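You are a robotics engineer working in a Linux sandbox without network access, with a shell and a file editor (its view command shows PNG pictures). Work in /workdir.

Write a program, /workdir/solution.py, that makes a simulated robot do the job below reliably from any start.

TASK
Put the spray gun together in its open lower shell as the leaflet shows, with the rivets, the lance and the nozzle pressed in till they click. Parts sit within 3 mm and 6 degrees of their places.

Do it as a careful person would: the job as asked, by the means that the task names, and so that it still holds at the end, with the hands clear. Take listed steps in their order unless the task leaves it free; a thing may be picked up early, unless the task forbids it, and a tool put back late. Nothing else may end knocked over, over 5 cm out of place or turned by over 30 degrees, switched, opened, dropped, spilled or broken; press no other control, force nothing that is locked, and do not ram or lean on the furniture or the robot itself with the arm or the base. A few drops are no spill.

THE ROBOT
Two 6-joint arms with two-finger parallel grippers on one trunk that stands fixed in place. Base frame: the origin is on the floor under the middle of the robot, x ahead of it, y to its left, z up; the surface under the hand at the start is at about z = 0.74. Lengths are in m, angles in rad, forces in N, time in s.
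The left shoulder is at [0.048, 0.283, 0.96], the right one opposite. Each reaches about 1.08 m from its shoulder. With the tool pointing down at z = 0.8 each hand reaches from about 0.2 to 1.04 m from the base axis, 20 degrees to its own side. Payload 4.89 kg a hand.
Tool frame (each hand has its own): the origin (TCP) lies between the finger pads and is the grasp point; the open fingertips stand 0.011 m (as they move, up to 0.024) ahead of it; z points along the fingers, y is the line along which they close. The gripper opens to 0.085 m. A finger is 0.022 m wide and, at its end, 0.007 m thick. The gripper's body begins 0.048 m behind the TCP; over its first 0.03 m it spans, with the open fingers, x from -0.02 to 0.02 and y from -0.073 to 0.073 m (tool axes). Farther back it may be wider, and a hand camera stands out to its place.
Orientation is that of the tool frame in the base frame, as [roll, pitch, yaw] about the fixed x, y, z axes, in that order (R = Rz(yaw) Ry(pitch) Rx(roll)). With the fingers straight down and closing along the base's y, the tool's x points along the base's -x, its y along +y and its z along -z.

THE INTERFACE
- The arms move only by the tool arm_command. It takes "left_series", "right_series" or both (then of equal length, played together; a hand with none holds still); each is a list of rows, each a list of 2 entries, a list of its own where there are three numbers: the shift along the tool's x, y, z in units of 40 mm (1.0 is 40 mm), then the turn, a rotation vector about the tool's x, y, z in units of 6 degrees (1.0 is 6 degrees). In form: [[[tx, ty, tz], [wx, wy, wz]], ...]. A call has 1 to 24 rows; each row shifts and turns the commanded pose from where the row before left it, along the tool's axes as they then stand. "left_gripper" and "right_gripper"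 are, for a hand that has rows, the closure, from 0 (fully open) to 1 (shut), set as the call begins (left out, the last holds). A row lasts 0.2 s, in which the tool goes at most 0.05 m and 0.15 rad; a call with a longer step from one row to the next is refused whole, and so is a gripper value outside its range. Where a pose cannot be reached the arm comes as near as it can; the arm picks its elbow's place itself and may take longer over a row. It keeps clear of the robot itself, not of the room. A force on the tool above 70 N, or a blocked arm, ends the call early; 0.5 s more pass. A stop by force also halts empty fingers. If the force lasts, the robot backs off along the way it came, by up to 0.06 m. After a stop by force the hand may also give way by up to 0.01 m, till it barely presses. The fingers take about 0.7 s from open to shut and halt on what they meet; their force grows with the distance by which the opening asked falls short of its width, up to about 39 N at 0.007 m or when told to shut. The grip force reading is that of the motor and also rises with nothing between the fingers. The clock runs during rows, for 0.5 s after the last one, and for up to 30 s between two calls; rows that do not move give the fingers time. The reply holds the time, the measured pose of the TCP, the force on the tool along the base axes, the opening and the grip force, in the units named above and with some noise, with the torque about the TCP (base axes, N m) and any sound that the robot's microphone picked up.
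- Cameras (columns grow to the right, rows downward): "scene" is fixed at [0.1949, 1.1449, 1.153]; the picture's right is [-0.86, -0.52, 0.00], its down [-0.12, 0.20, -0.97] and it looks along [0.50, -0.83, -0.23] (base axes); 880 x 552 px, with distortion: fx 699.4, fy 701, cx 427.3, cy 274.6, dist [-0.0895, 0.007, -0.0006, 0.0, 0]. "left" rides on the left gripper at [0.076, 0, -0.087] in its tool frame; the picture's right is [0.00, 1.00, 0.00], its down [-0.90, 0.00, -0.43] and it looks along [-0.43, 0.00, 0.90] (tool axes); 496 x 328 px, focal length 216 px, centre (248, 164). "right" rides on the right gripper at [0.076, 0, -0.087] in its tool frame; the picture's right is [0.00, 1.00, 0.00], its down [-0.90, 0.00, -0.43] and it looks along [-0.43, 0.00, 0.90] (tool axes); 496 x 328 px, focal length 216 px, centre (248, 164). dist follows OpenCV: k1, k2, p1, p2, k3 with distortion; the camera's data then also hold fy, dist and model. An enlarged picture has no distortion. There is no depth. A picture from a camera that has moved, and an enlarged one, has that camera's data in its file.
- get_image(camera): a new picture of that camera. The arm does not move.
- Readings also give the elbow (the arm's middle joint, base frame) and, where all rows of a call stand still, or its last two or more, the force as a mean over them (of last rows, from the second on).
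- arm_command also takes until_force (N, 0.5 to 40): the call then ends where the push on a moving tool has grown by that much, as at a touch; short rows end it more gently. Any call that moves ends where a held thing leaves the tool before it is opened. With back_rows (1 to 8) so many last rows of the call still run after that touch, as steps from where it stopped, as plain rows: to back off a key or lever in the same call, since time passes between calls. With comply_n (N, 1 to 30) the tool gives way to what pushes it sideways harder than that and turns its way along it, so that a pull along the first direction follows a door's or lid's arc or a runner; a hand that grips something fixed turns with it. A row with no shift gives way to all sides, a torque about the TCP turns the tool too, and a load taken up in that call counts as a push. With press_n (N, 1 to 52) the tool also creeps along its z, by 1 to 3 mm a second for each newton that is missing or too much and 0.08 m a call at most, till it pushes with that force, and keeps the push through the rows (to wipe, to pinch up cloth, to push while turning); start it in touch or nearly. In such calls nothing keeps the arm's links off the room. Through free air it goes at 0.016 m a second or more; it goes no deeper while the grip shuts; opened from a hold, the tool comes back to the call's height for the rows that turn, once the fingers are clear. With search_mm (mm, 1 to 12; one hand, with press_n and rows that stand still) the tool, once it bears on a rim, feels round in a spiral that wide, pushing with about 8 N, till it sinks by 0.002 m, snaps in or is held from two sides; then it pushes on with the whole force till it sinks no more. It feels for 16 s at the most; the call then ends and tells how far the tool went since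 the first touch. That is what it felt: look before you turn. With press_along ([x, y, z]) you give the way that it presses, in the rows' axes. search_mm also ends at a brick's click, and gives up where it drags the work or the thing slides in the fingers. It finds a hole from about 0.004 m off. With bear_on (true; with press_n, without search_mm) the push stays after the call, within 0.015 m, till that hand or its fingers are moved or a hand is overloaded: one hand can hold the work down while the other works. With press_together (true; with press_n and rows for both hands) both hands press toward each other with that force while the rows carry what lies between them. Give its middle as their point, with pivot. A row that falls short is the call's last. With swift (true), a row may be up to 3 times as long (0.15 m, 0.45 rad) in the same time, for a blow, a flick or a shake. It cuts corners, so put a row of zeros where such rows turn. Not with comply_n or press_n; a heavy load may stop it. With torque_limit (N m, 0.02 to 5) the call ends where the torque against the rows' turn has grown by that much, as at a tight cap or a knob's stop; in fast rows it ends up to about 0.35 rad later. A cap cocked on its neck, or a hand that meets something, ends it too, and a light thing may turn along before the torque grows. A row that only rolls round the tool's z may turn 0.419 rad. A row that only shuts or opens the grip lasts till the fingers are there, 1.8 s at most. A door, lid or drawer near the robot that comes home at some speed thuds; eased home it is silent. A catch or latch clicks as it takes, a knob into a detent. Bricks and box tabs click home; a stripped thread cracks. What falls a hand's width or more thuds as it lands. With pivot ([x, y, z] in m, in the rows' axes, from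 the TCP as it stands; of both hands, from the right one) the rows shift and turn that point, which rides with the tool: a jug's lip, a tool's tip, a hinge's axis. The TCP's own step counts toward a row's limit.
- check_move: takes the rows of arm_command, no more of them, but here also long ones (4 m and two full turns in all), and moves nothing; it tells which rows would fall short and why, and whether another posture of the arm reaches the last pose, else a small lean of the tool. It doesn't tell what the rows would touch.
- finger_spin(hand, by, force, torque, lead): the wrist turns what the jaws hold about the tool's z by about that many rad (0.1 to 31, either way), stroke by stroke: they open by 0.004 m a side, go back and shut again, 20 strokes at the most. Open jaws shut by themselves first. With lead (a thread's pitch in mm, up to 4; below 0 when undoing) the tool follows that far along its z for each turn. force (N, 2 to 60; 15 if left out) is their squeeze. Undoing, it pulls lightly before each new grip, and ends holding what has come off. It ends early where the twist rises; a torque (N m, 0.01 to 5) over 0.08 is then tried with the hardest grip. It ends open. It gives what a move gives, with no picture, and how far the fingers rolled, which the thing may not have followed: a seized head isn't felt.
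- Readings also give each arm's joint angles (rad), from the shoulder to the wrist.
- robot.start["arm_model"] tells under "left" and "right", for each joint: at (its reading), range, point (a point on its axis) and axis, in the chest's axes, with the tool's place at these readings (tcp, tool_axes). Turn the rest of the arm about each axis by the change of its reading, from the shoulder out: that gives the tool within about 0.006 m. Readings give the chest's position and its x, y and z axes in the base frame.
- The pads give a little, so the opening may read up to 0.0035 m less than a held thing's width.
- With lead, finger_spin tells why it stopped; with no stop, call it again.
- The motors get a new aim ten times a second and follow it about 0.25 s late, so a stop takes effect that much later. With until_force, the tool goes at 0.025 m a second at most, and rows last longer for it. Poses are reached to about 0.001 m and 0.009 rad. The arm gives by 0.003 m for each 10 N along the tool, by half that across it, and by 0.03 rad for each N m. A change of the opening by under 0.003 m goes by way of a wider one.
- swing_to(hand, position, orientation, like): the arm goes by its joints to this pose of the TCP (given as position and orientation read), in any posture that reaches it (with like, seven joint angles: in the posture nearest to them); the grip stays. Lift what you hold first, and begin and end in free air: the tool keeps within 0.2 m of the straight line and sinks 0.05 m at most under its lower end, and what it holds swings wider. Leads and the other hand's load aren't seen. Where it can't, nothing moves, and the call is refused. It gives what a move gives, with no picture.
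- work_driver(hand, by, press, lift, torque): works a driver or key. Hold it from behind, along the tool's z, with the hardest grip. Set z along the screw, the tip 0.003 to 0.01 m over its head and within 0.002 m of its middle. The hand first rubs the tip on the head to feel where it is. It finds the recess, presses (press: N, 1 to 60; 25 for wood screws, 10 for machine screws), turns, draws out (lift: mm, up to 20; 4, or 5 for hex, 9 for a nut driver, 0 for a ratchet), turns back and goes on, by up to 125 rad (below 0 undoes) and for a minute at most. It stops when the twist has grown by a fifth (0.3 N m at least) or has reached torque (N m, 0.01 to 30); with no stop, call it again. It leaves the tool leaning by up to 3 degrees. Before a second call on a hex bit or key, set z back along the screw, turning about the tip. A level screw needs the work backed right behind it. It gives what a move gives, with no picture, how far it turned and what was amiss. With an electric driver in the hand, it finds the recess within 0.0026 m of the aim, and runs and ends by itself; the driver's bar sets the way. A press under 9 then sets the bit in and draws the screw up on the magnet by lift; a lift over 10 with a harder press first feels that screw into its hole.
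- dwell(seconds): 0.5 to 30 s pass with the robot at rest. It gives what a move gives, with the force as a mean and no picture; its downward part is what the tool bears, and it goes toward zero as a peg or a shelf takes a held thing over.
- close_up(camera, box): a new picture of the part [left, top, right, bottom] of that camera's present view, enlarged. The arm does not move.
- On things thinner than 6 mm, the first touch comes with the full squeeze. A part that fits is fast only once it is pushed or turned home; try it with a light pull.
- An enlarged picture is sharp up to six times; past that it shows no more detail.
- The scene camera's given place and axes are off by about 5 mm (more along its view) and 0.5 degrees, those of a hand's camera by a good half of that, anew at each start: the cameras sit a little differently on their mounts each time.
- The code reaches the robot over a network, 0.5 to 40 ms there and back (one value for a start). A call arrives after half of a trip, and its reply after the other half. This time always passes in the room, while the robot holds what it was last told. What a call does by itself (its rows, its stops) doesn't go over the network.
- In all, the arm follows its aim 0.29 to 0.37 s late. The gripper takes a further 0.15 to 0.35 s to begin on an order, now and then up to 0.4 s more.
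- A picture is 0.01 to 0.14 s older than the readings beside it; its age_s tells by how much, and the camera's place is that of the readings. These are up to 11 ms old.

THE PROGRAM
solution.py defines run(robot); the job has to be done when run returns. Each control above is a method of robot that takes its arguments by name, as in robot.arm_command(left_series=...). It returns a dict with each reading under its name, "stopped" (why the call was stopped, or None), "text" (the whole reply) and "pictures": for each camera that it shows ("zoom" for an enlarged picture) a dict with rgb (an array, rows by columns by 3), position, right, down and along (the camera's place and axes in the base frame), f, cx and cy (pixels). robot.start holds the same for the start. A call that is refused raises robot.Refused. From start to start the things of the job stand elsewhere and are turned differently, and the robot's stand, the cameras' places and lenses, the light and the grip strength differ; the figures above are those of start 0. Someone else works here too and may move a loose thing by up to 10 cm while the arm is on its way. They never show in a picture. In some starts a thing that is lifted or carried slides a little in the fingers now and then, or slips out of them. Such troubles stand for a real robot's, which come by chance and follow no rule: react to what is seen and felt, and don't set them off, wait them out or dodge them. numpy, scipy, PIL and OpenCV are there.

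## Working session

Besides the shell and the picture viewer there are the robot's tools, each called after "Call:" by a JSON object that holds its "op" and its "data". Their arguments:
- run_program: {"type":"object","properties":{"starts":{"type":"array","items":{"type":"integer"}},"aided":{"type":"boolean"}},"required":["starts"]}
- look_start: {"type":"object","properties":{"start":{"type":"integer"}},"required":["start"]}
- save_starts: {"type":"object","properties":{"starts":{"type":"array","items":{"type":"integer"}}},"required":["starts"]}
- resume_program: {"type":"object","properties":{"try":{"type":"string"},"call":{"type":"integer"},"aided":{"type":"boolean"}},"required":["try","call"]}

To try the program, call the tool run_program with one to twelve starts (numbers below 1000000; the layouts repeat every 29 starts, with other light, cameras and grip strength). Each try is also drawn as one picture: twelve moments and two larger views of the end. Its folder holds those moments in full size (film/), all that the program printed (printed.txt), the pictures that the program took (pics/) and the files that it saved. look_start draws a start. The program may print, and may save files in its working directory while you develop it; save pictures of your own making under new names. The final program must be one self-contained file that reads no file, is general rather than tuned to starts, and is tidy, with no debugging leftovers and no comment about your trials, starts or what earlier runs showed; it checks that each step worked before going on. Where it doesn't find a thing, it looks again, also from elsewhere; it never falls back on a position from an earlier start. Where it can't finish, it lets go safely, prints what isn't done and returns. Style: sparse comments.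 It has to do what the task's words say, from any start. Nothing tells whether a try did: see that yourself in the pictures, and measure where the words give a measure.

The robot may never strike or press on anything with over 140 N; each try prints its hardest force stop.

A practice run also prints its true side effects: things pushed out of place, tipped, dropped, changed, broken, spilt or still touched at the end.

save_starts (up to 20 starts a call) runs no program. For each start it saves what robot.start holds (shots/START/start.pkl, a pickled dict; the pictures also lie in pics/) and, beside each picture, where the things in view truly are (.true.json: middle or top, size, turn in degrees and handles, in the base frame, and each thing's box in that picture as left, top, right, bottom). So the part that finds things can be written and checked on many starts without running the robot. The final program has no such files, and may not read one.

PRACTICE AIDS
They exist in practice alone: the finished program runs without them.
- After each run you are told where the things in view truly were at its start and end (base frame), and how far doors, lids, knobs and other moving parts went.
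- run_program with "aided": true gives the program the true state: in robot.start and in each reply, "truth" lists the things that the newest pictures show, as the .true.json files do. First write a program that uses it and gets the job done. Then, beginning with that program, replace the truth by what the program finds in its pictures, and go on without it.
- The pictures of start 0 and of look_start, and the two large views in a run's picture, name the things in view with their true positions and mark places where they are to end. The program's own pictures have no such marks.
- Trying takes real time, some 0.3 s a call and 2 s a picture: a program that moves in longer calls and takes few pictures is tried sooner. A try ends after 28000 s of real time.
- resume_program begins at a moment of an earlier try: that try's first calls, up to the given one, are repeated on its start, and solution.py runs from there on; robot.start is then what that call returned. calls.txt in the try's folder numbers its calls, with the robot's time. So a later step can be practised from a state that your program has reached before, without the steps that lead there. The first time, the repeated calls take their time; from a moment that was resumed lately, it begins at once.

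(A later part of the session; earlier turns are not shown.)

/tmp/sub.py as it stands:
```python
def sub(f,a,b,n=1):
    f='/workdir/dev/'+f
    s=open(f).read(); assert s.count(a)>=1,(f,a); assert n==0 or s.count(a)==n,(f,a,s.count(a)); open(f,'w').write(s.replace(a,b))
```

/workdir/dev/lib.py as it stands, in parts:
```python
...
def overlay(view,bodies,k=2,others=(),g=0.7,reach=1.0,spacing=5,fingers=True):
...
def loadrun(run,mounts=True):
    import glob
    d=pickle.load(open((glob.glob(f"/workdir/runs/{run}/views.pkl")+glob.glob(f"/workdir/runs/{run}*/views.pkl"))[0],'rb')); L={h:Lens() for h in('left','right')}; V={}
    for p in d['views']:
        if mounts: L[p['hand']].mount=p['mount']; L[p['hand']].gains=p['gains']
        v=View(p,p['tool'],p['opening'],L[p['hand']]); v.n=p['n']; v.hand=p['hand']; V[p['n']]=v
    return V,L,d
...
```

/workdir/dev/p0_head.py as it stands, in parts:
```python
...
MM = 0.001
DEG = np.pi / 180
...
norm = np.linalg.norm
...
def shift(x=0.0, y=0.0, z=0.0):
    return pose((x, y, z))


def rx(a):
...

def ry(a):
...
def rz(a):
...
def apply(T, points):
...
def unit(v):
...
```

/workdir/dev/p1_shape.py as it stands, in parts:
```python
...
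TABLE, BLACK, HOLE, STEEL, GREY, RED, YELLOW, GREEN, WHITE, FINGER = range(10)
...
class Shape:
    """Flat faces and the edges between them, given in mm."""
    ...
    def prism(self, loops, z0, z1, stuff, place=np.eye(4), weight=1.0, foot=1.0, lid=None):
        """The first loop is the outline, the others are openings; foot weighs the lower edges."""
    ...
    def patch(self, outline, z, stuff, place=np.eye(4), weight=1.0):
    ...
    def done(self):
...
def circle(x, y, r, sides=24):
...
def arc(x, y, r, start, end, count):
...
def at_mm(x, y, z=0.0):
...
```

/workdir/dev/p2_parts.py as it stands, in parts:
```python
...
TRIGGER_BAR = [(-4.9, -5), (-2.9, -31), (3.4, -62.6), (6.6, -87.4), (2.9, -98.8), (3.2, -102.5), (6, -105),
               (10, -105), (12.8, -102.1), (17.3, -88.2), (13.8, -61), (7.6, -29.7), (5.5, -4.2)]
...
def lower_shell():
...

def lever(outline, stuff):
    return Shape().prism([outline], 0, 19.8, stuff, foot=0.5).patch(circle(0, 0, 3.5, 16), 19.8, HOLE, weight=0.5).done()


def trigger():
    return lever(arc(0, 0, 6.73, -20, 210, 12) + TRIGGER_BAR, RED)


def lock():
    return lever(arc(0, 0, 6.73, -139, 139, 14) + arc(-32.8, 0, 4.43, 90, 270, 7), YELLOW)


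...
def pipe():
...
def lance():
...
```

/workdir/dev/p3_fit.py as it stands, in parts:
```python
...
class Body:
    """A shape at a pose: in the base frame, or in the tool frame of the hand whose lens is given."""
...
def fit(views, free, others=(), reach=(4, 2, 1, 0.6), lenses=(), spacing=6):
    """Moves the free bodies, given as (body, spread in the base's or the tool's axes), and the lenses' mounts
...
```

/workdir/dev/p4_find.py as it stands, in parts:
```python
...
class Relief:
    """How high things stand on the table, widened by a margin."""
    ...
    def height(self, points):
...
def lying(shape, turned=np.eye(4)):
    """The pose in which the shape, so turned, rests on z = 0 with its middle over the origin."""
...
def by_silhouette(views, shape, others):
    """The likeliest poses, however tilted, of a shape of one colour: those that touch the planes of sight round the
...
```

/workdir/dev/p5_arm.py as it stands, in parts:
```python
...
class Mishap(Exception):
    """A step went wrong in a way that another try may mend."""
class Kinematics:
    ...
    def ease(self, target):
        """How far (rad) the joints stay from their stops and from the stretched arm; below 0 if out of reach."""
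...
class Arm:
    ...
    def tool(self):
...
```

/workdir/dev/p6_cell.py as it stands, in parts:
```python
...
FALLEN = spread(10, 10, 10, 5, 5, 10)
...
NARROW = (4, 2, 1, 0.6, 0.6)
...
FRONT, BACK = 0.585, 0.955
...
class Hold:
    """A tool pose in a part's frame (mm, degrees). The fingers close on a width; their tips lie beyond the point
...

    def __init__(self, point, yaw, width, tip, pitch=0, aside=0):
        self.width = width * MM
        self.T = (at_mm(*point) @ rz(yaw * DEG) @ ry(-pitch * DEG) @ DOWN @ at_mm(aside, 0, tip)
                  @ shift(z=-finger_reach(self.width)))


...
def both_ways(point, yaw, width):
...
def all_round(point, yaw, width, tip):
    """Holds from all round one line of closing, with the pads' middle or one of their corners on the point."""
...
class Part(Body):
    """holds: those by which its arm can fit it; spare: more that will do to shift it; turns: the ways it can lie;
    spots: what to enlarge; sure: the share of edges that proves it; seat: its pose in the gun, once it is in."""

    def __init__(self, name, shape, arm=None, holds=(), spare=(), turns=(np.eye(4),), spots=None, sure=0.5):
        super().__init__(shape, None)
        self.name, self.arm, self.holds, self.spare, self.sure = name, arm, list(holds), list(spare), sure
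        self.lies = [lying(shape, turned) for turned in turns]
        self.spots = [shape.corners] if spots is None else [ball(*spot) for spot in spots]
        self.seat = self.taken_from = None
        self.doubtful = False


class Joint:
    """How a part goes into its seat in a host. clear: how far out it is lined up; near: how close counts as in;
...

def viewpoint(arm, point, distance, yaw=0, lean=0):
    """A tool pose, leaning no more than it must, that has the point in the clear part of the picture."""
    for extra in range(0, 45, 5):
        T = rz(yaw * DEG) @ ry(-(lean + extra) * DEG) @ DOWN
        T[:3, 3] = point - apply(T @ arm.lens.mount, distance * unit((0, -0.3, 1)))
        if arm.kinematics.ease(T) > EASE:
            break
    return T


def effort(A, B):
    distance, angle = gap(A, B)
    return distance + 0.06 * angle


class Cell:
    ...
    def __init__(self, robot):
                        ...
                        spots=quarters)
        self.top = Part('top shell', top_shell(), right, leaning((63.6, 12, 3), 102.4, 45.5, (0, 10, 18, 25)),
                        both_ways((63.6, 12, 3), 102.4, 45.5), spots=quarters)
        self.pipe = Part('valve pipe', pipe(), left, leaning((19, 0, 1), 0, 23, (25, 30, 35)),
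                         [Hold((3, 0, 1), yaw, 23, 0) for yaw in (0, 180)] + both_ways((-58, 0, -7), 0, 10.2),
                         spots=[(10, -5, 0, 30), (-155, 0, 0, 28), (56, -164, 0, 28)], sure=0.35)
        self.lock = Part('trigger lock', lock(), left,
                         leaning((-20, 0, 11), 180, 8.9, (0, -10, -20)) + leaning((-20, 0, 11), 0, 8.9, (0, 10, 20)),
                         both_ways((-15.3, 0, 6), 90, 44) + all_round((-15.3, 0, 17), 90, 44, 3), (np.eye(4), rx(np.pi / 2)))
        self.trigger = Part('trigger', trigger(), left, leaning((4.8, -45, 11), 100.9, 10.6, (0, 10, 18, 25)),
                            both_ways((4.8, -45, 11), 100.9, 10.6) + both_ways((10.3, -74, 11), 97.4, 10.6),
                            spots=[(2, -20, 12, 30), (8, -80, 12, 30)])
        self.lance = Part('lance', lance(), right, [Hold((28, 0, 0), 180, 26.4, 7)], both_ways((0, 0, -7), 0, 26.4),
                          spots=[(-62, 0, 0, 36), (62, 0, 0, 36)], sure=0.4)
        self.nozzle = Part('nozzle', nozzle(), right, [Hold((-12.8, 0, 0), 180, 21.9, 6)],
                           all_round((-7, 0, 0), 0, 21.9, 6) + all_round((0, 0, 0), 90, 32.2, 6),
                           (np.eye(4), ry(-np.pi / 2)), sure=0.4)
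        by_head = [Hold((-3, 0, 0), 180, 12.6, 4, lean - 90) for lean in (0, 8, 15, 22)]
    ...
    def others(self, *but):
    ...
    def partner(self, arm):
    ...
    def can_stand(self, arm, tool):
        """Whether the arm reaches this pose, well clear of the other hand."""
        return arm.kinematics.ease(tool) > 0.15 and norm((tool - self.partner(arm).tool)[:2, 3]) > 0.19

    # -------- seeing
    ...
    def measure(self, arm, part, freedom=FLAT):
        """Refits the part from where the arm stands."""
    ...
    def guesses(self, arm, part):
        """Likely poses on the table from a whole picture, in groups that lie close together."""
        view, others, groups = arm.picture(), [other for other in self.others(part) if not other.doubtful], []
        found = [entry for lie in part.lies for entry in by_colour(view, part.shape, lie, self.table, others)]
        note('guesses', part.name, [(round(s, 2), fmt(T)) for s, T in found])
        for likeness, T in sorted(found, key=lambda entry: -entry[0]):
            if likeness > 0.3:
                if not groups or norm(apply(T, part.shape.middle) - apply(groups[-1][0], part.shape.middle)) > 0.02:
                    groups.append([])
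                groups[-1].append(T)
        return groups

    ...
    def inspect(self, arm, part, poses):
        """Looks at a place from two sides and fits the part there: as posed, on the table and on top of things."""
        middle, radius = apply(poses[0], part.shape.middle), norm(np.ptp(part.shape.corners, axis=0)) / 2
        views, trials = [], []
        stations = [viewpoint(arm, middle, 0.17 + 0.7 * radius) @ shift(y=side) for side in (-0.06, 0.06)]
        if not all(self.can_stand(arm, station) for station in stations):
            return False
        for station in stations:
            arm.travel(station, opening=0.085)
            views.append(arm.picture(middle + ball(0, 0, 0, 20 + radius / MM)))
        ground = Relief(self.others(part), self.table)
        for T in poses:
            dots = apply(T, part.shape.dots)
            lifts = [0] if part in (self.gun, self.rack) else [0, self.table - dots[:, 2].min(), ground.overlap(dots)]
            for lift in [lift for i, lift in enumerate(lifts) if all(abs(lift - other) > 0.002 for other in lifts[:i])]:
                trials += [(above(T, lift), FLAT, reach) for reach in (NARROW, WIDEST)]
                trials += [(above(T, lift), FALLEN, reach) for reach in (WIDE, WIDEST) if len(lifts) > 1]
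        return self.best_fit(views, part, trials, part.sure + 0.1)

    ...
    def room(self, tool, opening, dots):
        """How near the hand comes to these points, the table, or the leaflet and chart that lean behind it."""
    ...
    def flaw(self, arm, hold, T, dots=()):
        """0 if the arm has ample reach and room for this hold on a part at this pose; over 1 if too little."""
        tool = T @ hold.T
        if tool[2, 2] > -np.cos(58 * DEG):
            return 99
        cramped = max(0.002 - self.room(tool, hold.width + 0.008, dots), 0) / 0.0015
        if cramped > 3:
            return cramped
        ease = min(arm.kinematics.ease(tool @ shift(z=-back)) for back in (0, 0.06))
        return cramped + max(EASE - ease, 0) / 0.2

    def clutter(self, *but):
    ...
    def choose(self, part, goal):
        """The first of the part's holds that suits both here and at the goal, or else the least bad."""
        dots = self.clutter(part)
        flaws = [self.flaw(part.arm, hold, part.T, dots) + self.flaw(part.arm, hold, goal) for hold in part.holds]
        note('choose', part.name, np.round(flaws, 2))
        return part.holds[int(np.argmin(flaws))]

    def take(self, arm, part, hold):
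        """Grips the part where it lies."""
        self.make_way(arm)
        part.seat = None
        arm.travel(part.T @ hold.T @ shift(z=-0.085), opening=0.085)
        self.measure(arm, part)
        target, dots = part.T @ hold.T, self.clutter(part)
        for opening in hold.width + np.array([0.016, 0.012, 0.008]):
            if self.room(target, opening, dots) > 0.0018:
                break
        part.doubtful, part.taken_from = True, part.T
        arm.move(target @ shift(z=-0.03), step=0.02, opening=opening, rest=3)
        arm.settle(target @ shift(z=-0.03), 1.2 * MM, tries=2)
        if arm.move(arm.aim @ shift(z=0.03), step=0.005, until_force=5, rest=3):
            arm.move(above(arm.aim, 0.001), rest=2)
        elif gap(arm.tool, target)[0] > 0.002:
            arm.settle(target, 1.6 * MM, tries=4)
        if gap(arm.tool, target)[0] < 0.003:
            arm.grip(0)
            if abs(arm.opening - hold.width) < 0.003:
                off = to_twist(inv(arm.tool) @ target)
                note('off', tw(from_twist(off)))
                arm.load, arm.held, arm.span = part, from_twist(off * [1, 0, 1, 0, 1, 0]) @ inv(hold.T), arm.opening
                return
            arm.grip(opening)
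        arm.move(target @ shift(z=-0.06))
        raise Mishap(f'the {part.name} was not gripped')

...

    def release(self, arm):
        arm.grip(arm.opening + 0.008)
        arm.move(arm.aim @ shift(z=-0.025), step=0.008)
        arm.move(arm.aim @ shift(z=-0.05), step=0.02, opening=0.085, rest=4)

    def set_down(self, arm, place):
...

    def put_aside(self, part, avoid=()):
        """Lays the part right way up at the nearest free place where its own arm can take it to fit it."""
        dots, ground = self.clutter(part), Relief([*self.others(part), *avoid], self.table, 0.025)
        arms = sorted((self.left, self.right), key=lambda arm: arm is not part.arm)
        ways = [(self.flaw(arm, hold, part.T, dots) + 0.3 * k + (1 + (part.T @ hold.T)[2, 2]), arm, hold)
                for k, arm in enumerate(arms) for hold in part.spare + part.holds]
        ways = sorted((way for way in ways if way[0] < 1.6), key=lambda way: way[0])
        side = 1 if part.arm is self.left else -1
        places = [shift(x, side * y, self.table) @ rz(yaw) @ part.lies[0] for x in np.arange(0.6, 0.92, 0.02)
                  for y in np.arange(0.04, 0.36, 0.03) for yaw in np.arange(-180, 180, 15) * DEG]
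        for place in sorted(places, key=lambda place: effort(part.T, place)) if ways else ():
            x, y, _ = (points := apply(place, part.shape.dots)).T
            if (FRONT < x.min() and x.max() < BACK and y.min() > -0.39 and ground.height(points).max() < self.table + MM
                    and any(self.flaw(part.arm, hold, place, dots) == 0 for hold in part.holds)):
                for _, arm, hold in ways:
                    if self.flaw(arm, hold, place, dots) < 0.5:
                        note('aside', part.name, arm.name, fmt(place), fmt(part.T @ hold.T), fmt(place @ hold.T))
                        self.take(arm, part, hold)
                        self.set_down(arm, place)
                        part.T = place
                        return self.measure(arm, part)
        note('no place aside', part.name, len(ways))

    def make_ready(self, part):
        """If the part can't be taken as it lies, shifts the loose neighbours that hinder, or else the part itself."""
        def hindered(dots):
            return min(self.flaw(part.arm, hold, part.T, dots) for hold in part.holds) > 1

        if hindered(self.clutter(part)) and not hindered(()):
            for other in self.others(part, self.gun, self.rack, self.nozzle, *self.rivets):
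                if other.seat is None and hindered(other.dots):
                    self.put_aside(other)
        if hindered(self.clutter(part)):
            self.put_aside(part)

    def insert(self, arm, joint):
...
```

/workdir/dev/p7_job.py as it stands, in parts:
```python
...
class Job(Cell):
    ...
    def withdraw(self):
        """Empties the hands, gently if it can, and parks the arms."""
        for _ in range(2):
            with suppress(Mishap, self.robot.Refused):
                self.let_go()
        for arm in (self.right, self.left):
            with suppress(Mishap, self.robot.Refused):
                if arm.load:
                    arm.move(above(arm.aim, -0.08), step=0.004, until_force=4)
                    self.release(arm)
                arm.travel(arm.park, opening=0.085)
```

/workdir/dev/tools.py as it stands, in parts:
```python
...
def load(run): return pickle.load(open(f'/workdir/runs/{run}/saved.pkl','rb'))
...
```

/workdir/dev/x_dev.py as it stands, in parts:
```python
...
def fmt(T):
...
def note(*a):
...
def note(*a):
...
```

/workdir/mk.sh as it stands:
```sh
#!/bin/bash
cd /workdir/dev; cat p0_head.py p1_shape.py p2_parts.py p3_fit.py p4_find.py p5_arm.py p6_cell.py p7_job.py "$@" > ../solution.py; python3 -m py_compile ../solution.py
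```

View /workdir/pics/s1.png

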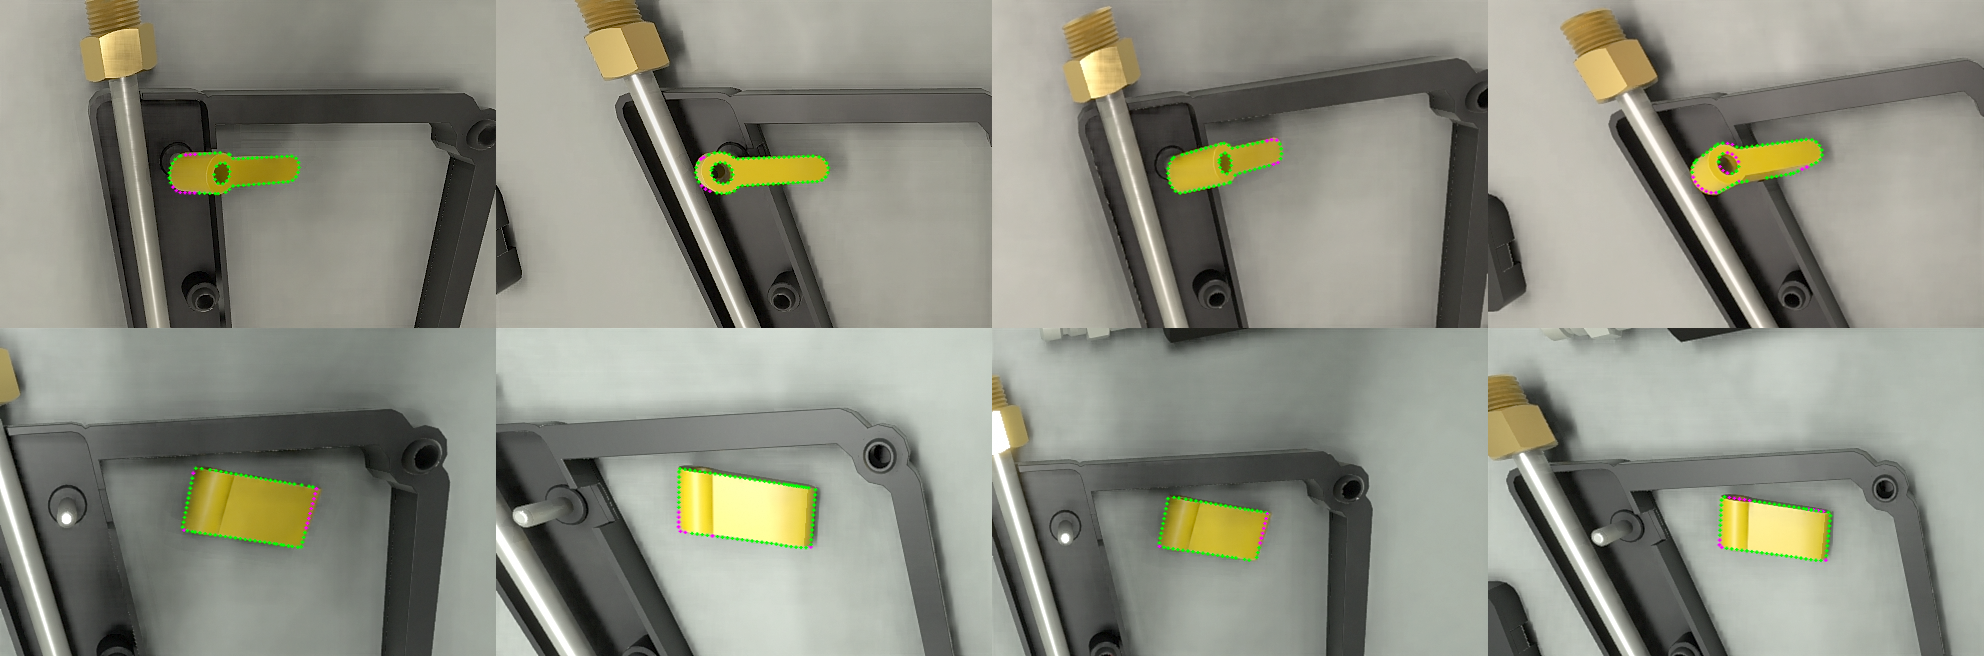

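```bash
cd /workdir && python3 - <<'E'
exec(open('/tmp/sub.py').read())
sub('p6_cell.py','''def viewpoint(arm, point, distance, yaw=0, lean=0):''','''def viewpoint(arm, point, distance, yaw=0, lean=0, side=0):''')
sub('p6_cell.py','''distance * unit((0, -0.3, 1)))''','''distance * unit((0, -0.3, 1)) - (side, 0, 0))''')
sub('p6_cell.py','''viewpoint(arm, middle, 0.17 + 0.7 * radius) @ shift(y=side) for''','''viewpoint(arm, middle, 0.17 + 0.7 * radius, side=side) for''')
sub('p6_cell.py','''        """Whether the arm reaches this pose, well clear of the other hand."""
        return arm.kinematics.ease(tool) > 0.15 and norm((tool - self.partner(arm).tool)[:2, 3]) > 0.19
''','''        """Whether the arm reaches this pose, well clear of the leaflet and of the other hand."""
        return (tool[0, 3] < BACK + 0.5 * (tool[2, 3] - self.table) and arm.kinematics.ease(tool) > 0.15
                and norm((tool - self.partner(arm).tool)[:2, 3]) > 0.19)
''')
sub('p6_cell.py','''        ground = Relief(self.others(part), self.table)
        for T in poses:
''','''        ground = Relief(self.others(part), self.table)
        if part in (self.lock, self.trigger):
            trials += [(T, FALLEN, NARROW) for T in by_silhouette(views, part.shape, self.others(part))]
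        for T in poses:
''')
sub('p6_cell.py','''            if likeness > 0.3:''','''            if likeness > 0.3 and apply(T, part.shape.middle)[0] < BACK + 0.08:''')
sub('p6_cell.py','''90, 44, 3), (np.eye(4), rx(np.pi / 2)))''','''90, 44, 3),
                         (np.eye(4), rx(np.pi / 2), rx(-np.pi / 2)))''')
sub('p6_cell.py','''        note('choose', part.name, np.round(flaws, 2))
''','''        note('choose', part.name, np.round(flaws, 2))
        if min(flaws) > 3:
            part.doubtful = True
            raise Mishap(f'the {part.name} cannot be gripped as it lies')
''')
s=open('/workdir/dev/p6_cell.py').read()
a=s.index('    def put_aside'); b=s.index('    def make_ready')
s=s[:a]+'''    def free_places(self, part, lie, avoid):
        """Where the part could lie so on its own arm's side of the table, the nearest first."""
        ground, side = Relief([*self.others(part), *avoid], self.table, 0.025), 1 if part.arm is self.left else -1
        places = [shift(x, side * y, self.table) @ rz(yaw) @ lie for x in np.arange(0.6, 0.92, 0.02)
                  for y in np.arange(0.04, 0.36, 0.03) for yaw in np.arange(-180, 180, 15) * DEG]
        for place in sorted(places, key=lambda place: effort(part.T, place)):
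            x, y, _ = (points := apply(place, part.shape.dots)).T
            if FRONT < x.min() and x.max() < BACK and y.min() > -0.39 and ground.height(points).max() < self.table + MM:
                yield place

    def put_aside(self, part, avoid=()):
        """Lays the part where its own arm can take it to fit it, or else, as it lies, where there is more room."""
        dots, arms = self.clutter(part), (part.arm, self.partner(part.arm))
        ways = [(self.flaw(arm, hold, part.T, dots) + 0.3 * k + (1 + (part.T @ hold.T)[2, 2]), arm, hold)
                for k, arm in enumerate(arms) for hold in part.spare + part.holds]
        ways = sorted((way for way in ways if way[0] < 1.6), key=lambda way: way[0])
        as_it_lies = max(part.lies, key=lambda lie: lie[2, :3] @ part.T[2, :3])
        for lie, next_holds in ((part.lies[0], part.holds), (as_it_lies, part.spare)):
            usable = [(arm, hold) for _, arm, hold in ways if steep(lie @ hold.T)]
            for place in islice(self.free_places(part, lie, avoid), 1500 if usable else 0):
                if any(self.flaw(part.arm, hold, place, dots) == 0 for hold in next_holds):
                    for arm, hold in usable:
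                        if self.flaw(arm, hold, place, dots) < 0.5:
                            note('aside', part.name, arm.name, fmt(place), fmt(part.T @ hold.T), fmt(place @ hold.T))
                            self.take(arm, part, hold)
                            self.set_down(arm, place)
                            part.T = place
                            return self.measure(arm, part)
        note('no place aside', part.name, len(ways))

'''+s[b:]
open('/workdir/dev/p6_cell.py','w').write(s)
sub('p6_cell.py','''        if hindered(self.clutter(part)):
            self.put_aside(part)
''','''        for _ in range(2):
            if hindered(self.clutter(part)):
                self.put_aside(part)
''')
sub('p6_cell.py','''        if tool[2, 2] > -np.cos(58 * DEG):
''','''        if not steep(tool):
''')
sub('p6_cell.py','''def effort(A, B):''','''def steep(tool):
    return tool[2, 2] < -np.cos(58 * DEG)


def effort(A, B):''')
E
DROPS="{'trigger':0.6,'top shell':0.7,'rivet 1':0.9,'rivet 3':0.1,'rivet 5':0.6,'lance':1,'nozzle':1}" python3 rs.py 030_start19 m103 3
```

```text
resume 030_start19 103
```

Call:
{"op": "resume_program", "data": {"try": "030_start19", "call": 103, "aided": true}}

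```text
start 19: the program ran to its end; ended at 299 s after 88 calls; force stops 0; side effects: none; picture: runs/031_start19/film.png
truly, at the start (base frame, m): lower gun shell middle [0.841, 0.009, 0.754], turned -87.0 degrees; gun valve pipe middle [0.785, 0.288, 0.751], turned 93.0 degrees; gun trigger middle [0.799, 0.304, 0.75], turned -59.0 degrees; trigger lock middle [0.685, 0.265, 0.75], turned -117.0 degrees; top gun shell middle [0.773, -0.231, 0.748], turned -88.0 degrees; push rivet middle [0.93, -0.137, 0.76], turned 180.0 degrees; push rivet middle [0.93, -0.173, 0.76], turned 180.0 degrees; push rivet middle [0.93, -0.209, 0.76], turned 180.0 degrees; push rivet middle [0.93, -0.245, 0.76], turned 180.0 degrees; push rivet middle [0.93, -0.281, 0.76], turned 180.0 degrees; short lance middle [0.695, 0.02, 0.751], turned 25.0 degrees; lance nozzle middle [0.93, -0.338, 0.773], turned -167.0 degrees; black lead middle [0.693, -0.436, 0.743]; black plug middle [0.78, -0.415, 0.746], turned -90.0 degrees; black plug middle [0.78, -0.457, 0.746], turned -90.0 degrees; red lead middle [0.697, -0.53, 0.743]
truly, at the end (base frame, m): lower gun shell middle [0.842, 0.009, 0.754], turned -87.0 degrees; gun valve pipe middle [0.818, 0.021, 0.756], turned 161.0 degrees; gun trigger middle [0.799, 0.304, 0.75], turned -59.0 degrees; trigger lock middle [0.78, -0.024, 0.746], turned -100.0 degrees; top gun shell middle [0.773, -0.231, 0.748], turned -88.0 degrees; push rivet middle [0.93, -0.137, 0.76], turned 180.0 degrees; push rivet middle [0.93, -0.173, 0.76], turned 180.0 degrees; push rivet middle [0.93, -0.209, 0.76], turned 180.0 degrees; push rivet middle [0.93, -0.245, 0.76], turned 180.0 degrees; push rivet middle [0.93, -0.281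, 0.76], turned 180.0 degrees; short lance middle [0.695, 0.02, 0.751], turned 25.0 degrees; lance nozzle middle [0.93, -0.338, 0.773], turned -167.0 degrees; black lead middle [0.693, -0.436, 0.743]; black plug middle [0.78, -0.415, 0.746], turned -90.0 degrees; red lead middle [0.697, -0.53, 0.743]; black plug middle [0.78, -0.457, 0.746], turned -90.0 degrees
resumed; trying again
the trigger lock slipped; trying again
the trigger lock was not gripped; trying again
the trigger lock was not gripped; trying again
the trigger lock was not gripped; trying again
the trigger lock was not gripped; trying again
the trigger lock was not gripped; trying again
the trigger lock was not gripped; trying again
trouble 3 fitting the trigger lock Trouble('too much went wrong')
```

```bash
cd /workdir && head -52 runs/031_start19/log.txt | sed -e 's/M\[[^]]*\]//' -e 's/fit trigger lock \[[^]]\{40,\}\]/fit lock [...]/' | grep -v guesses | cut -c1-240
```

```text
   MISHAP resumed
   CHECKPOINT m103 103
#104 t151.4 l n4 {} p[766.9, -1.3, 849.4] F[-0.2, 0.1, -0.8]  w0.0 g32 
#105 t155.3 l n16 {'left_gripper': 0.0} p[803.4, -66.1, 891.2] F[-1.2, -0.6, -0.1]  w84.7 g0 
#107 t157.5 l n7 {'left_gripper': 0.0} p[811.7, 53.0, 886.4] F[-0.4, 0.4, 0.8]  w84.7 g0 
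   fit lock [...] [776.10 13.10 740.85 yaw 79.71 tilt -9.36 55.56] [-34.27, 8.35, -34.07, -2.28, 107.7, 127.83]
   aside trigger lock left [734.38 117.36 746.90 yaw 75.00 tilt 0.00 57.30] [790.30 -1.14 765.19 yaw 169.81 tilt -0.59 -9.36] [750.02 97.32 765.62 yaw 165.00 tilt 9.95 -0.00]
#109 t162.0 l n6 {'left_gripper': 0.0} p[791.9, 13.7, 848.9] F[0.1, -0.4, -0.3]  w84.7 g0 
   fit trigger lock [0.73, 0.73] [775.94 13.26 740.85 yaw 80.00 tilt -9.36 55.56] [0.12, 0.05, -0.18, -0.05, 0.28, 0.05]
#111 t164.2 l n6 {'left_gripper': 0.38} p[789.7, 4.3, 795.1] F[0.3, 0.0, 0.7]  w52.4 g0 
#112 t166.7 l n9 {'until_force': 5} p[789.2, -0.6, 765.1] F[0.6, -0.9, -0.1]  w52.4 g0 
#113 t169.2 l n7 {'left_gripper': 1.0} p[789.8, -0.4, 767.5] F[-2.0, 0.3, 4.0]  w42.7 g40 
   off [-0.47, -0.04, 2.36, -0.31, -0.15, 0.22]
   carry trigger lock [35, 36, 36, 36, 34, 29, 25, 23, 22]
#114 t171.0 l n8 {'until_force': 15} p[789.8, -0.5, 784.6] F[-0.2, 0.0, -0.3]  w0.2 g30 stopped in row 7 (left hand): the held thing left the tool; the commanded pose is now the measured one|
   MISHAP the trigger lock slipped
   CHECKPOINT m114 114
#115 t172.5 l n4 {} p[789.4, -0.2, 825.0] F[0.1, -0.3, -0.5]  w0.2 g32 
#116 t174.6 l n7 {'left_gripper': 0.0} p[818.6, -64.2, 869.6] F[-0.2, 0.3, 0.6]  w85.2 g0 
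#118 t176.7 l n7 {'left_gripper': 0.0} p[826.8, 57.8, 866.0] F[0.1, -0.4, 0.7]  w85.2 g0 
   fit lock [...] [773.73 -7.73 740.85 yaw 79.08 tilt -9.36 55.56] [-17.81, -20.22, -2.32, 0.15, -1.11, -0.12]
   aside trigger lock left [734.38 117.36 746.90 yaw 75.00 tilt 0.00 57.30] [787.77 -22.13 765.19 yaw 169.18 tilt -0.59 -9.36] [750.02 97.32 765.62 yaw 165.00 tilt 9.95 -0.00]
#120 t181.8 l n6 {'left_gripper': 0.0} p[788.7, -8.0, 849.4] F[0.4, 0.9, -0.5]  w85.2 g0 
   fit trigger lock [0.75, 0.75] [773.44 -7.55 740.85 yaw 78.85 tilt -9.36 55.56] [0.12, 0.08, -0.3, 0.04, -0.23, -0.04]
#122 t183.8 l n6 {'left_gripper': 0.38} p[786.9, -16.3, 794.4] F[-0.2, 0.1, -0.9]  w51.9 g0 
#123 t185.3 l n4 {} p[787.8, -16.8, 795.4] F[-0.3, 0.0, -0.5]  w51.9 g0 
#124 t187.3 l n9 {'until_force': 5} p[788.1, -21.2, 771.2] F[-0.6, -0.8, 1.6]  w51.9 g0 stopped in row 7 (left hand): |
#125 t188.6 l n3 {} p[787.3, -20.7, 772.3] F[-0.6, -0.2, 0.3]  w51.9 g0 
#126 t189.7 l n2 {} p[788.3, -11.1, 823.9] F[0.0, -0.1, 0.1]  w51.9 g0 
   MISHAP the trigger lock was not gripped
   CHECKPOINT m126 126
#127 t191.2 l n4 {} p[788.2, -12.6, 865.0] F[-0.4, 0.2, 0.7]  w51.9 g0 
#128 t193.1 l n6 {'left_gripper': 0.0} p[815.2, -84.0, 852.7] F[-0.5, 0.3, -0.8]  w85.1 g0 
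#130 t195.2 l n7 {'left_gripper': 0.0} p[824.4, 37.2, 848.6] F[0.7, 1.5, 0.0]  w85.1 g0 
   fit lock [...] [773.73 -8.02 740.85 yaw 79.59 tilt -9.36 55.56] [-0.41, -0.14, 0.36, -0.12, 0.72, 0.13]
   aside trigger lock left [734.38 117.36 746.90 yaw 75.00 tilt 0.00 57.30] [787.90 -22.30 765.19 yaw 169.69 tilt -0.59 -9.36] [750.02 97.32 765.62 yaw 165.00 tilt 9.95 -0.00]
#132 t200.8 l n6 {'left_gripper': 0.0} p[789.4, -9.9, 850.0] F[-0.4, -0.4, -0.5]  w85.1 g0 
   fit trigger lock [0.75, 0.74] [773.40 -7.59 740.85 yaw 78.71 tilt -9.36 55.56] [0.36, 0.13, -0.39, 0.14, -0.85, -0.16]
#134 t202.9 l n6 {'left_gripper': 0.38} p[787.2, -17.1, 795.2] F[-0.4, 0.5, 0.3]  w52.2 g0 
#135 t204.8 l n9 {'until_force': 5} p[788.0, -22.1, 771.2] F[0.2, 0.5, 1.8]  w52.2 g0 stopped in row 7 (left hand): |
#136 t206.1 l n3 {} p[787.9, -22.4, 772.2] F[0.6, 1.0, 0.2]  w52.2 g0 
#137 t207.2 l n2 {} p[787.7, -13.6, 822.5] F[-1.0, 0.4, -0.3]  w52.2 g0 
   MISHAP the trigger lock was not gripped
   CHECKPOINT m137 137
#138 t208.7 l n4 {} p[788.8, -12.0, 865.0] F[0.0, -0.1, -0.3]  w52.2 g0 
#139 t210.6 l n6 {'left_gripper': 0.0} p[815.3, -85.6, 852.0] F[-0.6, -0.2, -0.6]  w85.1 g0 
#141 t212.7 l n7 {'left_gripper': 0.0} p[823.8, 36.1, 848.0] F[0.8, -0.8, -0.1]  w85.1 g0 
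   fit lock [...] [773.54 -7.88 740.85 yaw 79.53 tilt -9.36 55.56] [-0.25, -0.08, 0.19, -0.13, 0.79, 0.15]
   aside trigger lock left [734.38 117.36 746.90 yaw 75.00 tilt 0.00 57.30] [787.69 -22.17 765.19 yaw 169.62 tilt -0.59 -9.36] [750.02 97.32 765.62 yaw 165.00 tilt 9.95 -0.00]
#143 t218.6 l n6 {'left_gripper': 0.0} p[789.5, -7.4, 848.2] F[0.7, 0.8, -0.1]  w85.1 g0 
   fit trigger lock [0.75, 0.76] [773.50 -7.58 740.85 yaw 78.88 tilt -9.36 55.56] [0.29, 0.06, -0.08, 0.11, -0.63, -0.12]
#145 t220.6 l n6 {'left_gripper': 0.38} p[787.0, -16.5, 795.3] F[-0.4, -0.5, -0.1]  w52.0 g0 
```

```bash
cd /workdir && cat > /tmp/a5.py <<'E'
exec(open('/workdir/dev/lib.py').read())
FL=np.array([10*MM,10*MM,1e-5,1e-5,1e-5,10*DEG])
V,L,d=loadrun('030_start19'); P=d['states']['m103']['parts']
others=[Body(lower_shell(),P['lower shell'][0]),Body(pipe(),P['valve pipe'][0]),Body(lance(),P['lance'][0])]
s=lock(); vs=[V[112],V[114]]; ims=[]
for yaw in (-99,81):
  for p in (0,-4,-7):
    for dz in (0,-1):
        b=Body(s,shift(.782,-.003,.7402+dz*MM)@rz(yaw*DEG)@lying(s,ry(p*DEG)@rx(np.pi/2))); sc=fit(vs,[(b,FL)],others,(4,2,1,.6,.6))[0]
        print(yaw,p,dz,round(sc,2),np.round(b.middle*1000,1))
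        if yaw==-99 and p==-4 and dz==0: ims+=[overlay(v,[b],3,others)[300:700,450:1150] for v in vs]
cv2.imwrite('pics/s1.png',np.hstack(ims)[...,::-1])
E
python3 /tmp/a5.py
```

```text
-99 0 0 0.61 [783.1  -2.7 746.9]
-99 0 -1 0.48 [783.   -3.5 745.9]
-99 -4 0 0.54 [783.1  -3.  745.9]
-99 -4 -1 0.46 [783.1  -3.3 744.9]
-99 -7 0 0.57 [783.1  -2.9 746.7]
-99 -7 -1 0.62 [783.2  -2.8 745.7]
81 0 0 0.6 [782.3  -2.9 746.9]
81 0 -1 0.59 [782.5  -3.6 745.9]
81 -4 0 0.55 [782.4  -4.2 745.9]
81 -4 -1 0.49 [782.7  -3.5 744.9]
81 -7 0 0.48 [782.4  -2.4 746.7]
81 -7 -1 0.56 [782.4  -4.5 745.7]
```

View /workdir/pics/s1.png

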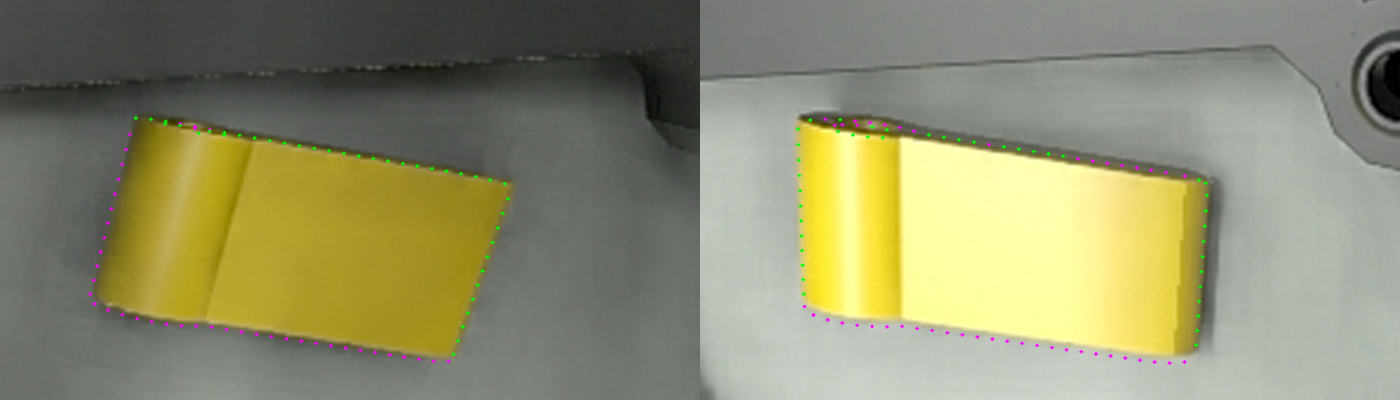

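```bash
cd /workdir && cat > /tmp/a6.py <<'E'
exec(open('/workdir/dev/lib.py').read())
import re
FL=np.array([10*MM,10*MM,1e-5,1e-5,1e-5,10*DEG])
def mk(h,o,st): return Shape().prism([o],0,h,st,foot=0.5).patch(circle(0,0,3.5,16),h,HOLE,weight=.5).done()
LO=arc(0, 0, 6.73, -139, 139, 14) + arc(-32.8, 0, 4.43, 90, 270, 7); TR=arc(0, 0, 6.73, -20, 210, 12) + TRIGGER_BAR
V,L,d=loadrun('030_start19'); P=d['states']['m103']['parts']
others=[Body(lower_shell(),P['lower shell'][0])]
for h in (19.8,19.4,19,18.6):
    s=mk(h,LO,YELLOW); r=[]
    for yaw in (-99,81):
        b=Body(s,shift(.782,-.003,.7402)@rz(yaw*DEG)@lying(s,ry(-4*DEG)@rx(np.pi/2))); r.append(fit([V[112],V[114]],[(b,FL)],others,(4,2,1,.6,.6))[0])
    print(h,np.round(r,2))
res={}
for run in ('028_start8','028_start9','028_start10','028_start12','028_start13','028_start14','027_start6','026_start11'):
    V,L,d=loadrun(run); n=0
    for l in open(f'runs/{run}/log.txt'):
        if l.startswith('#'): n=int(l.split()[0][1:])
        m=re.match(r'   fit (trigger lock|trigger) \[(0.[89]\d*), [\d.]+\] \[([-\d.]+) ([-\d.]+) ([-\d.]+) yaw ([-\d.]+)',l)
        if m and n>60 and float(m[5])<742:
            vs=[V[k] for k in (n+1,n+2) if k in V]
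            for h in (19.8,19.4,19,18.6):
                s=mk(h,LO,YELLOW) if 'lock' in m[1] else mk(h,TR,RED)
                b=Body(s,at_mm(*map(float,m.groups()[2:5]))@rz(float(m[6])*DEG))
                res.setdefault((m[1],h),[]).append(fit(vs,[(b,FL)],[],(2,1,.6,.6))[0])
for k,v in res.items(): print(k,len(v),np.round(np.mean(v),3))
E
python3 /tmp/a6.py
```

```text
19.8 [0.54 0.55]
19.4 [0.65 0.61]
19 [0.77 0.68]
18.6 [0.62 0.68]
('trigger lock', 19.8) 9 0.945
('trigger lock', 19.4) 9 0.94
('trigger lock', 19) 9 0.925
('trigger lock', 18.6) 9 0.9
('trigger', 19.8) 10 0.941
('trigger', 19.4) 10 0.917
('trigger', 19) 10 0.888
('trigger', 18.6) 10 0.85
```

```bash
cd /workdir && python3 - <<'E'
exec(open('/tmp/sub.py').read())
sub('p2_parts.py','''def lever(outline, stuff):
    return Shape().prism([outline], 0, 19.8, stuff, foot=0.5).patch(circle(0, 0, 3.5, 16), 19.8, HOLE, weight=0.5).done()
''','''def lever(outline, height, stuff):
    s = Shape().prism([outline], 0, height, stuff, foot=0.5)
    return s.patch(circle(0, 0, 3.5, 16), height, HOLE, weight=0.5).done()
''')
sub('p2_parts.py','TRIGGER_BAR, RED)','TRIGGER_BAR, 19.8, RED)')
sub('p2_parts.py','270, 7), YELLOW)','270, 7), 19.2, YELLOW)')
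sub('p6_cell.py','''pitch=0, aside=0):
        self.width = width * MM
        self.T = (at_mm(*point) @ rz(yaw * DEG)''','''pitch=0, aside=0, roll=0):
        self.width = width * MM
        self.T = (at_mm(*point) @ rx(roll * DEG) @ rz(yaw * DEG)''')
sub('p6_cell.py','''                         both_ways((-15.3, 0, 6), 90, 44) + all_round((-15.3, 0, 17), 90, 44, 3),
                         (np.eye(4), rx(np.pi / 2), rx(-np.pi / 2)))''','''                         both_ways((-15.3, 0, 6), 90, 44) + all_round((-15.3, 0, 11), 90, 44, 3) +
                         [Hold((-16, 0, 9.6), yaw, 19.2, 3, roll=roll) for yaw in (0, 180) for roll in (90, -90)],
                         [np.eye(4)] + [ry(-4 * DEG) @ rx(roll * DEG) for roll in (90, -90)])''')
sub('p6_cell.py','''        self.doubtful = False


class Joint''','''        self.doubtful, self.failed = False, []


class Joint''')
sub('p6_cell.py','''    spots: what to enlarge; sure: the share of edges that proves it; seat: its pose in the gun, once it is in."""''','''    spots: what to enlarge; sure: the share of edges that proves it; seat: its pose in the gun, once it is in;
    failed: the holds that missed or lost it."""''')
sub('p6_cell.py','''        return part.holds[int(np.argmin(flaws))]''','''        return part.holds[np.argmin([flaw + 0.3 * part.failed.count(hold) for flaw, hold in zip(flaws, part.holds)])]''')
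sub('p6_cell.py','''        part.doubtful, part.taken_from = True, part.T
''','''        part.doubtful, part.taken_from = True, part.T
        part.failed.append(hold)
''')
sub('p6_cell.py','''    def release(self, arm):
''','''    def release(self, arm):
        if arm.load:
            arm.load.failed.clear()
''')
sub('p6_cell.py','''        ways = sorted((way for way in ways if way[0] < 1.6), key=lambda way: way[0])
''','''        ways = sorted((way for way in ways if way[0] < 1.6), key=lambda way: way[0] + part.failed.count(way[2]))
''')
E
DROPS="{'trigger':0.6,'top shell':0.7,'rivet 1':0.9,'rivet 3':0.1,'rivet 5':0.6,'lance':1,'nozzle':1}" python3 rs.py 030_start19 m103 3
cat > lo.sh <<'E'
#!/bin/bash
# lo.sh RUN PATTERN [after] : compact log from the first line that matches
f=$(ls -d /workdir/runs/$1*/ | head -1)log.txt
grep -A${3:-30} -m1 -- "$2" $f | grep -v "CHECKPOINT" | python3 -c "
import sys,re
for l in sys.stdin:
    l=re.sub(r' M\[[^]]*\]','',l.rstrip())
    l=re.sub(r'(fit [a-z0-9 ]+) \[([^]]{40,})\]',lambda m:m[1]+' max %.2f of %d'%(max(eval('['+m[2]+']')),m[2].count(',')+1),l)
    l=re.sub(r'carry ([a-z0-9 ]+) \[(.*)\]',lambda m:'carry '+m[1]+' lift %d'%max(eval('['+m[2]+']')),l)
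    l=l.replace('; the commanded pose is now the measured one','').replace('_gripper','').replace('until_force','uf')
    if '${N:-0}'=='0' or not l.startswith('#') or 'stopped' in l: print(l[:${W:-190}])
"
E
chmod +x lo.sh
```

```text
resume 030_start19 103
```

Call:
{"op": "resume_program", "data": {"try": "030_start19", "call": 103, "aided": true}}

```text
start 19: the program ran to its end; ended at 222 s after 37 calls; force stops 0; side effects: none; picture: runs/032_start19/film.png
truly, at the start (base frame, m): lower gun shell middle [0.841, 0.009, 0.754], turned -87.0 degrees; gun valve pipe middle [0.785, 0.288, 0.751], turned 93.0 degrees; gun trigger middle [0.799, 0.304, 0.75], turned -59.0 degrees; trigger lock middle [0.685, 0.265, 0.75], turned -117.0 degrees; top gun shell middle [0.773, -0.231, 0.748], turned -88.0 degrees; push rivet middle [0.93, -0.137, 0.76], turned 180.0 degrees; push rivet middle [0.93, -0.173, 0.76], turned 180.0 degrees; push rivet middle [0.93, -0.209, 0.76], turned 180.0 degrees; push rivet middle [0.93, -0.245, 0.76], turned 180.0 degrees; push rivet middle [0.93, -0.281, 0.76], turned 180.0 degrees; short lance middle [0.695, 0.02, 0.751], turned 25.0 degrees; lance nozzle middle [0.93, -0.338, 0.773], turned -167.0 degrees; black lead middle [0.693, -0.436, 0.743]; black plug middle [0.78, -0.415, 0.746], turned -90.0 degrees; black plug middle [0.78, -0.457, 0.746], turned -90.0 degrees; red lead middle [0.697, -0.53, 0.743]
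truly, at the end (base frame, m): lower gun shell middle [0.841, 0.009, 0.754], turned -87.0 degrees; gun valve pipe middle [0.818, 0.021, 0.756], turned 161.0 degrees; gun trigger middle [0.799, 0.304, 0.75], turned -59.0 degrees; trigger lock middle [0.782, -0.003, 0.746], turned -99.0 degrees; top gun shell middle [0.773, -0.231, 0.748], turned -88.0 degrees; push rivet middle [0.93, -0.137, 0.76], turned 180.0 degrees; push rivet middle [0.93, -0.173, 0.76], turned 180.0 degrees; push rivet middle [0.93, -0.209, 0.76], turned 180.0 degrees; push rivet middle [0.93, -0.245, 0.76], turned 180.0 degrees; push rivet middle [0.93, -0.281, 0.76], turned 180.0 degrees; short lance middle [0.695, 0.02, 0.751], turned 25.0 degrees; lance nozzle middle [0.93, -0.338, 0.773], turned -167.0 degrees; black lead middle [0.693, -0.436, 0.743]; black plug middle [0.78, -0.415, 0.746], turned -90.0 degrees; red lead middle [0.697, -0.53, 0.743]; black plug middle [0.78, -0.457, 0.746], turned -90.0 degrees
resumed; trying again
the trigger lock cannot be gripped as it lies; trying again
the trigger lock cannot be gripped as it lies; trying again
the trigger lock cannot be gripped as it lies; trying again
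the trigger lock cannot be gripped as it lies; trying again
the trigger lock cannot be gripped as it lies; trying again
the trigger lock cannot be gripped as it lies; trying again
the trigger lock cannot be gripped as it lies; trying again
trouble 3 fitting the trigger lock Trouble('too much went wrong')
```

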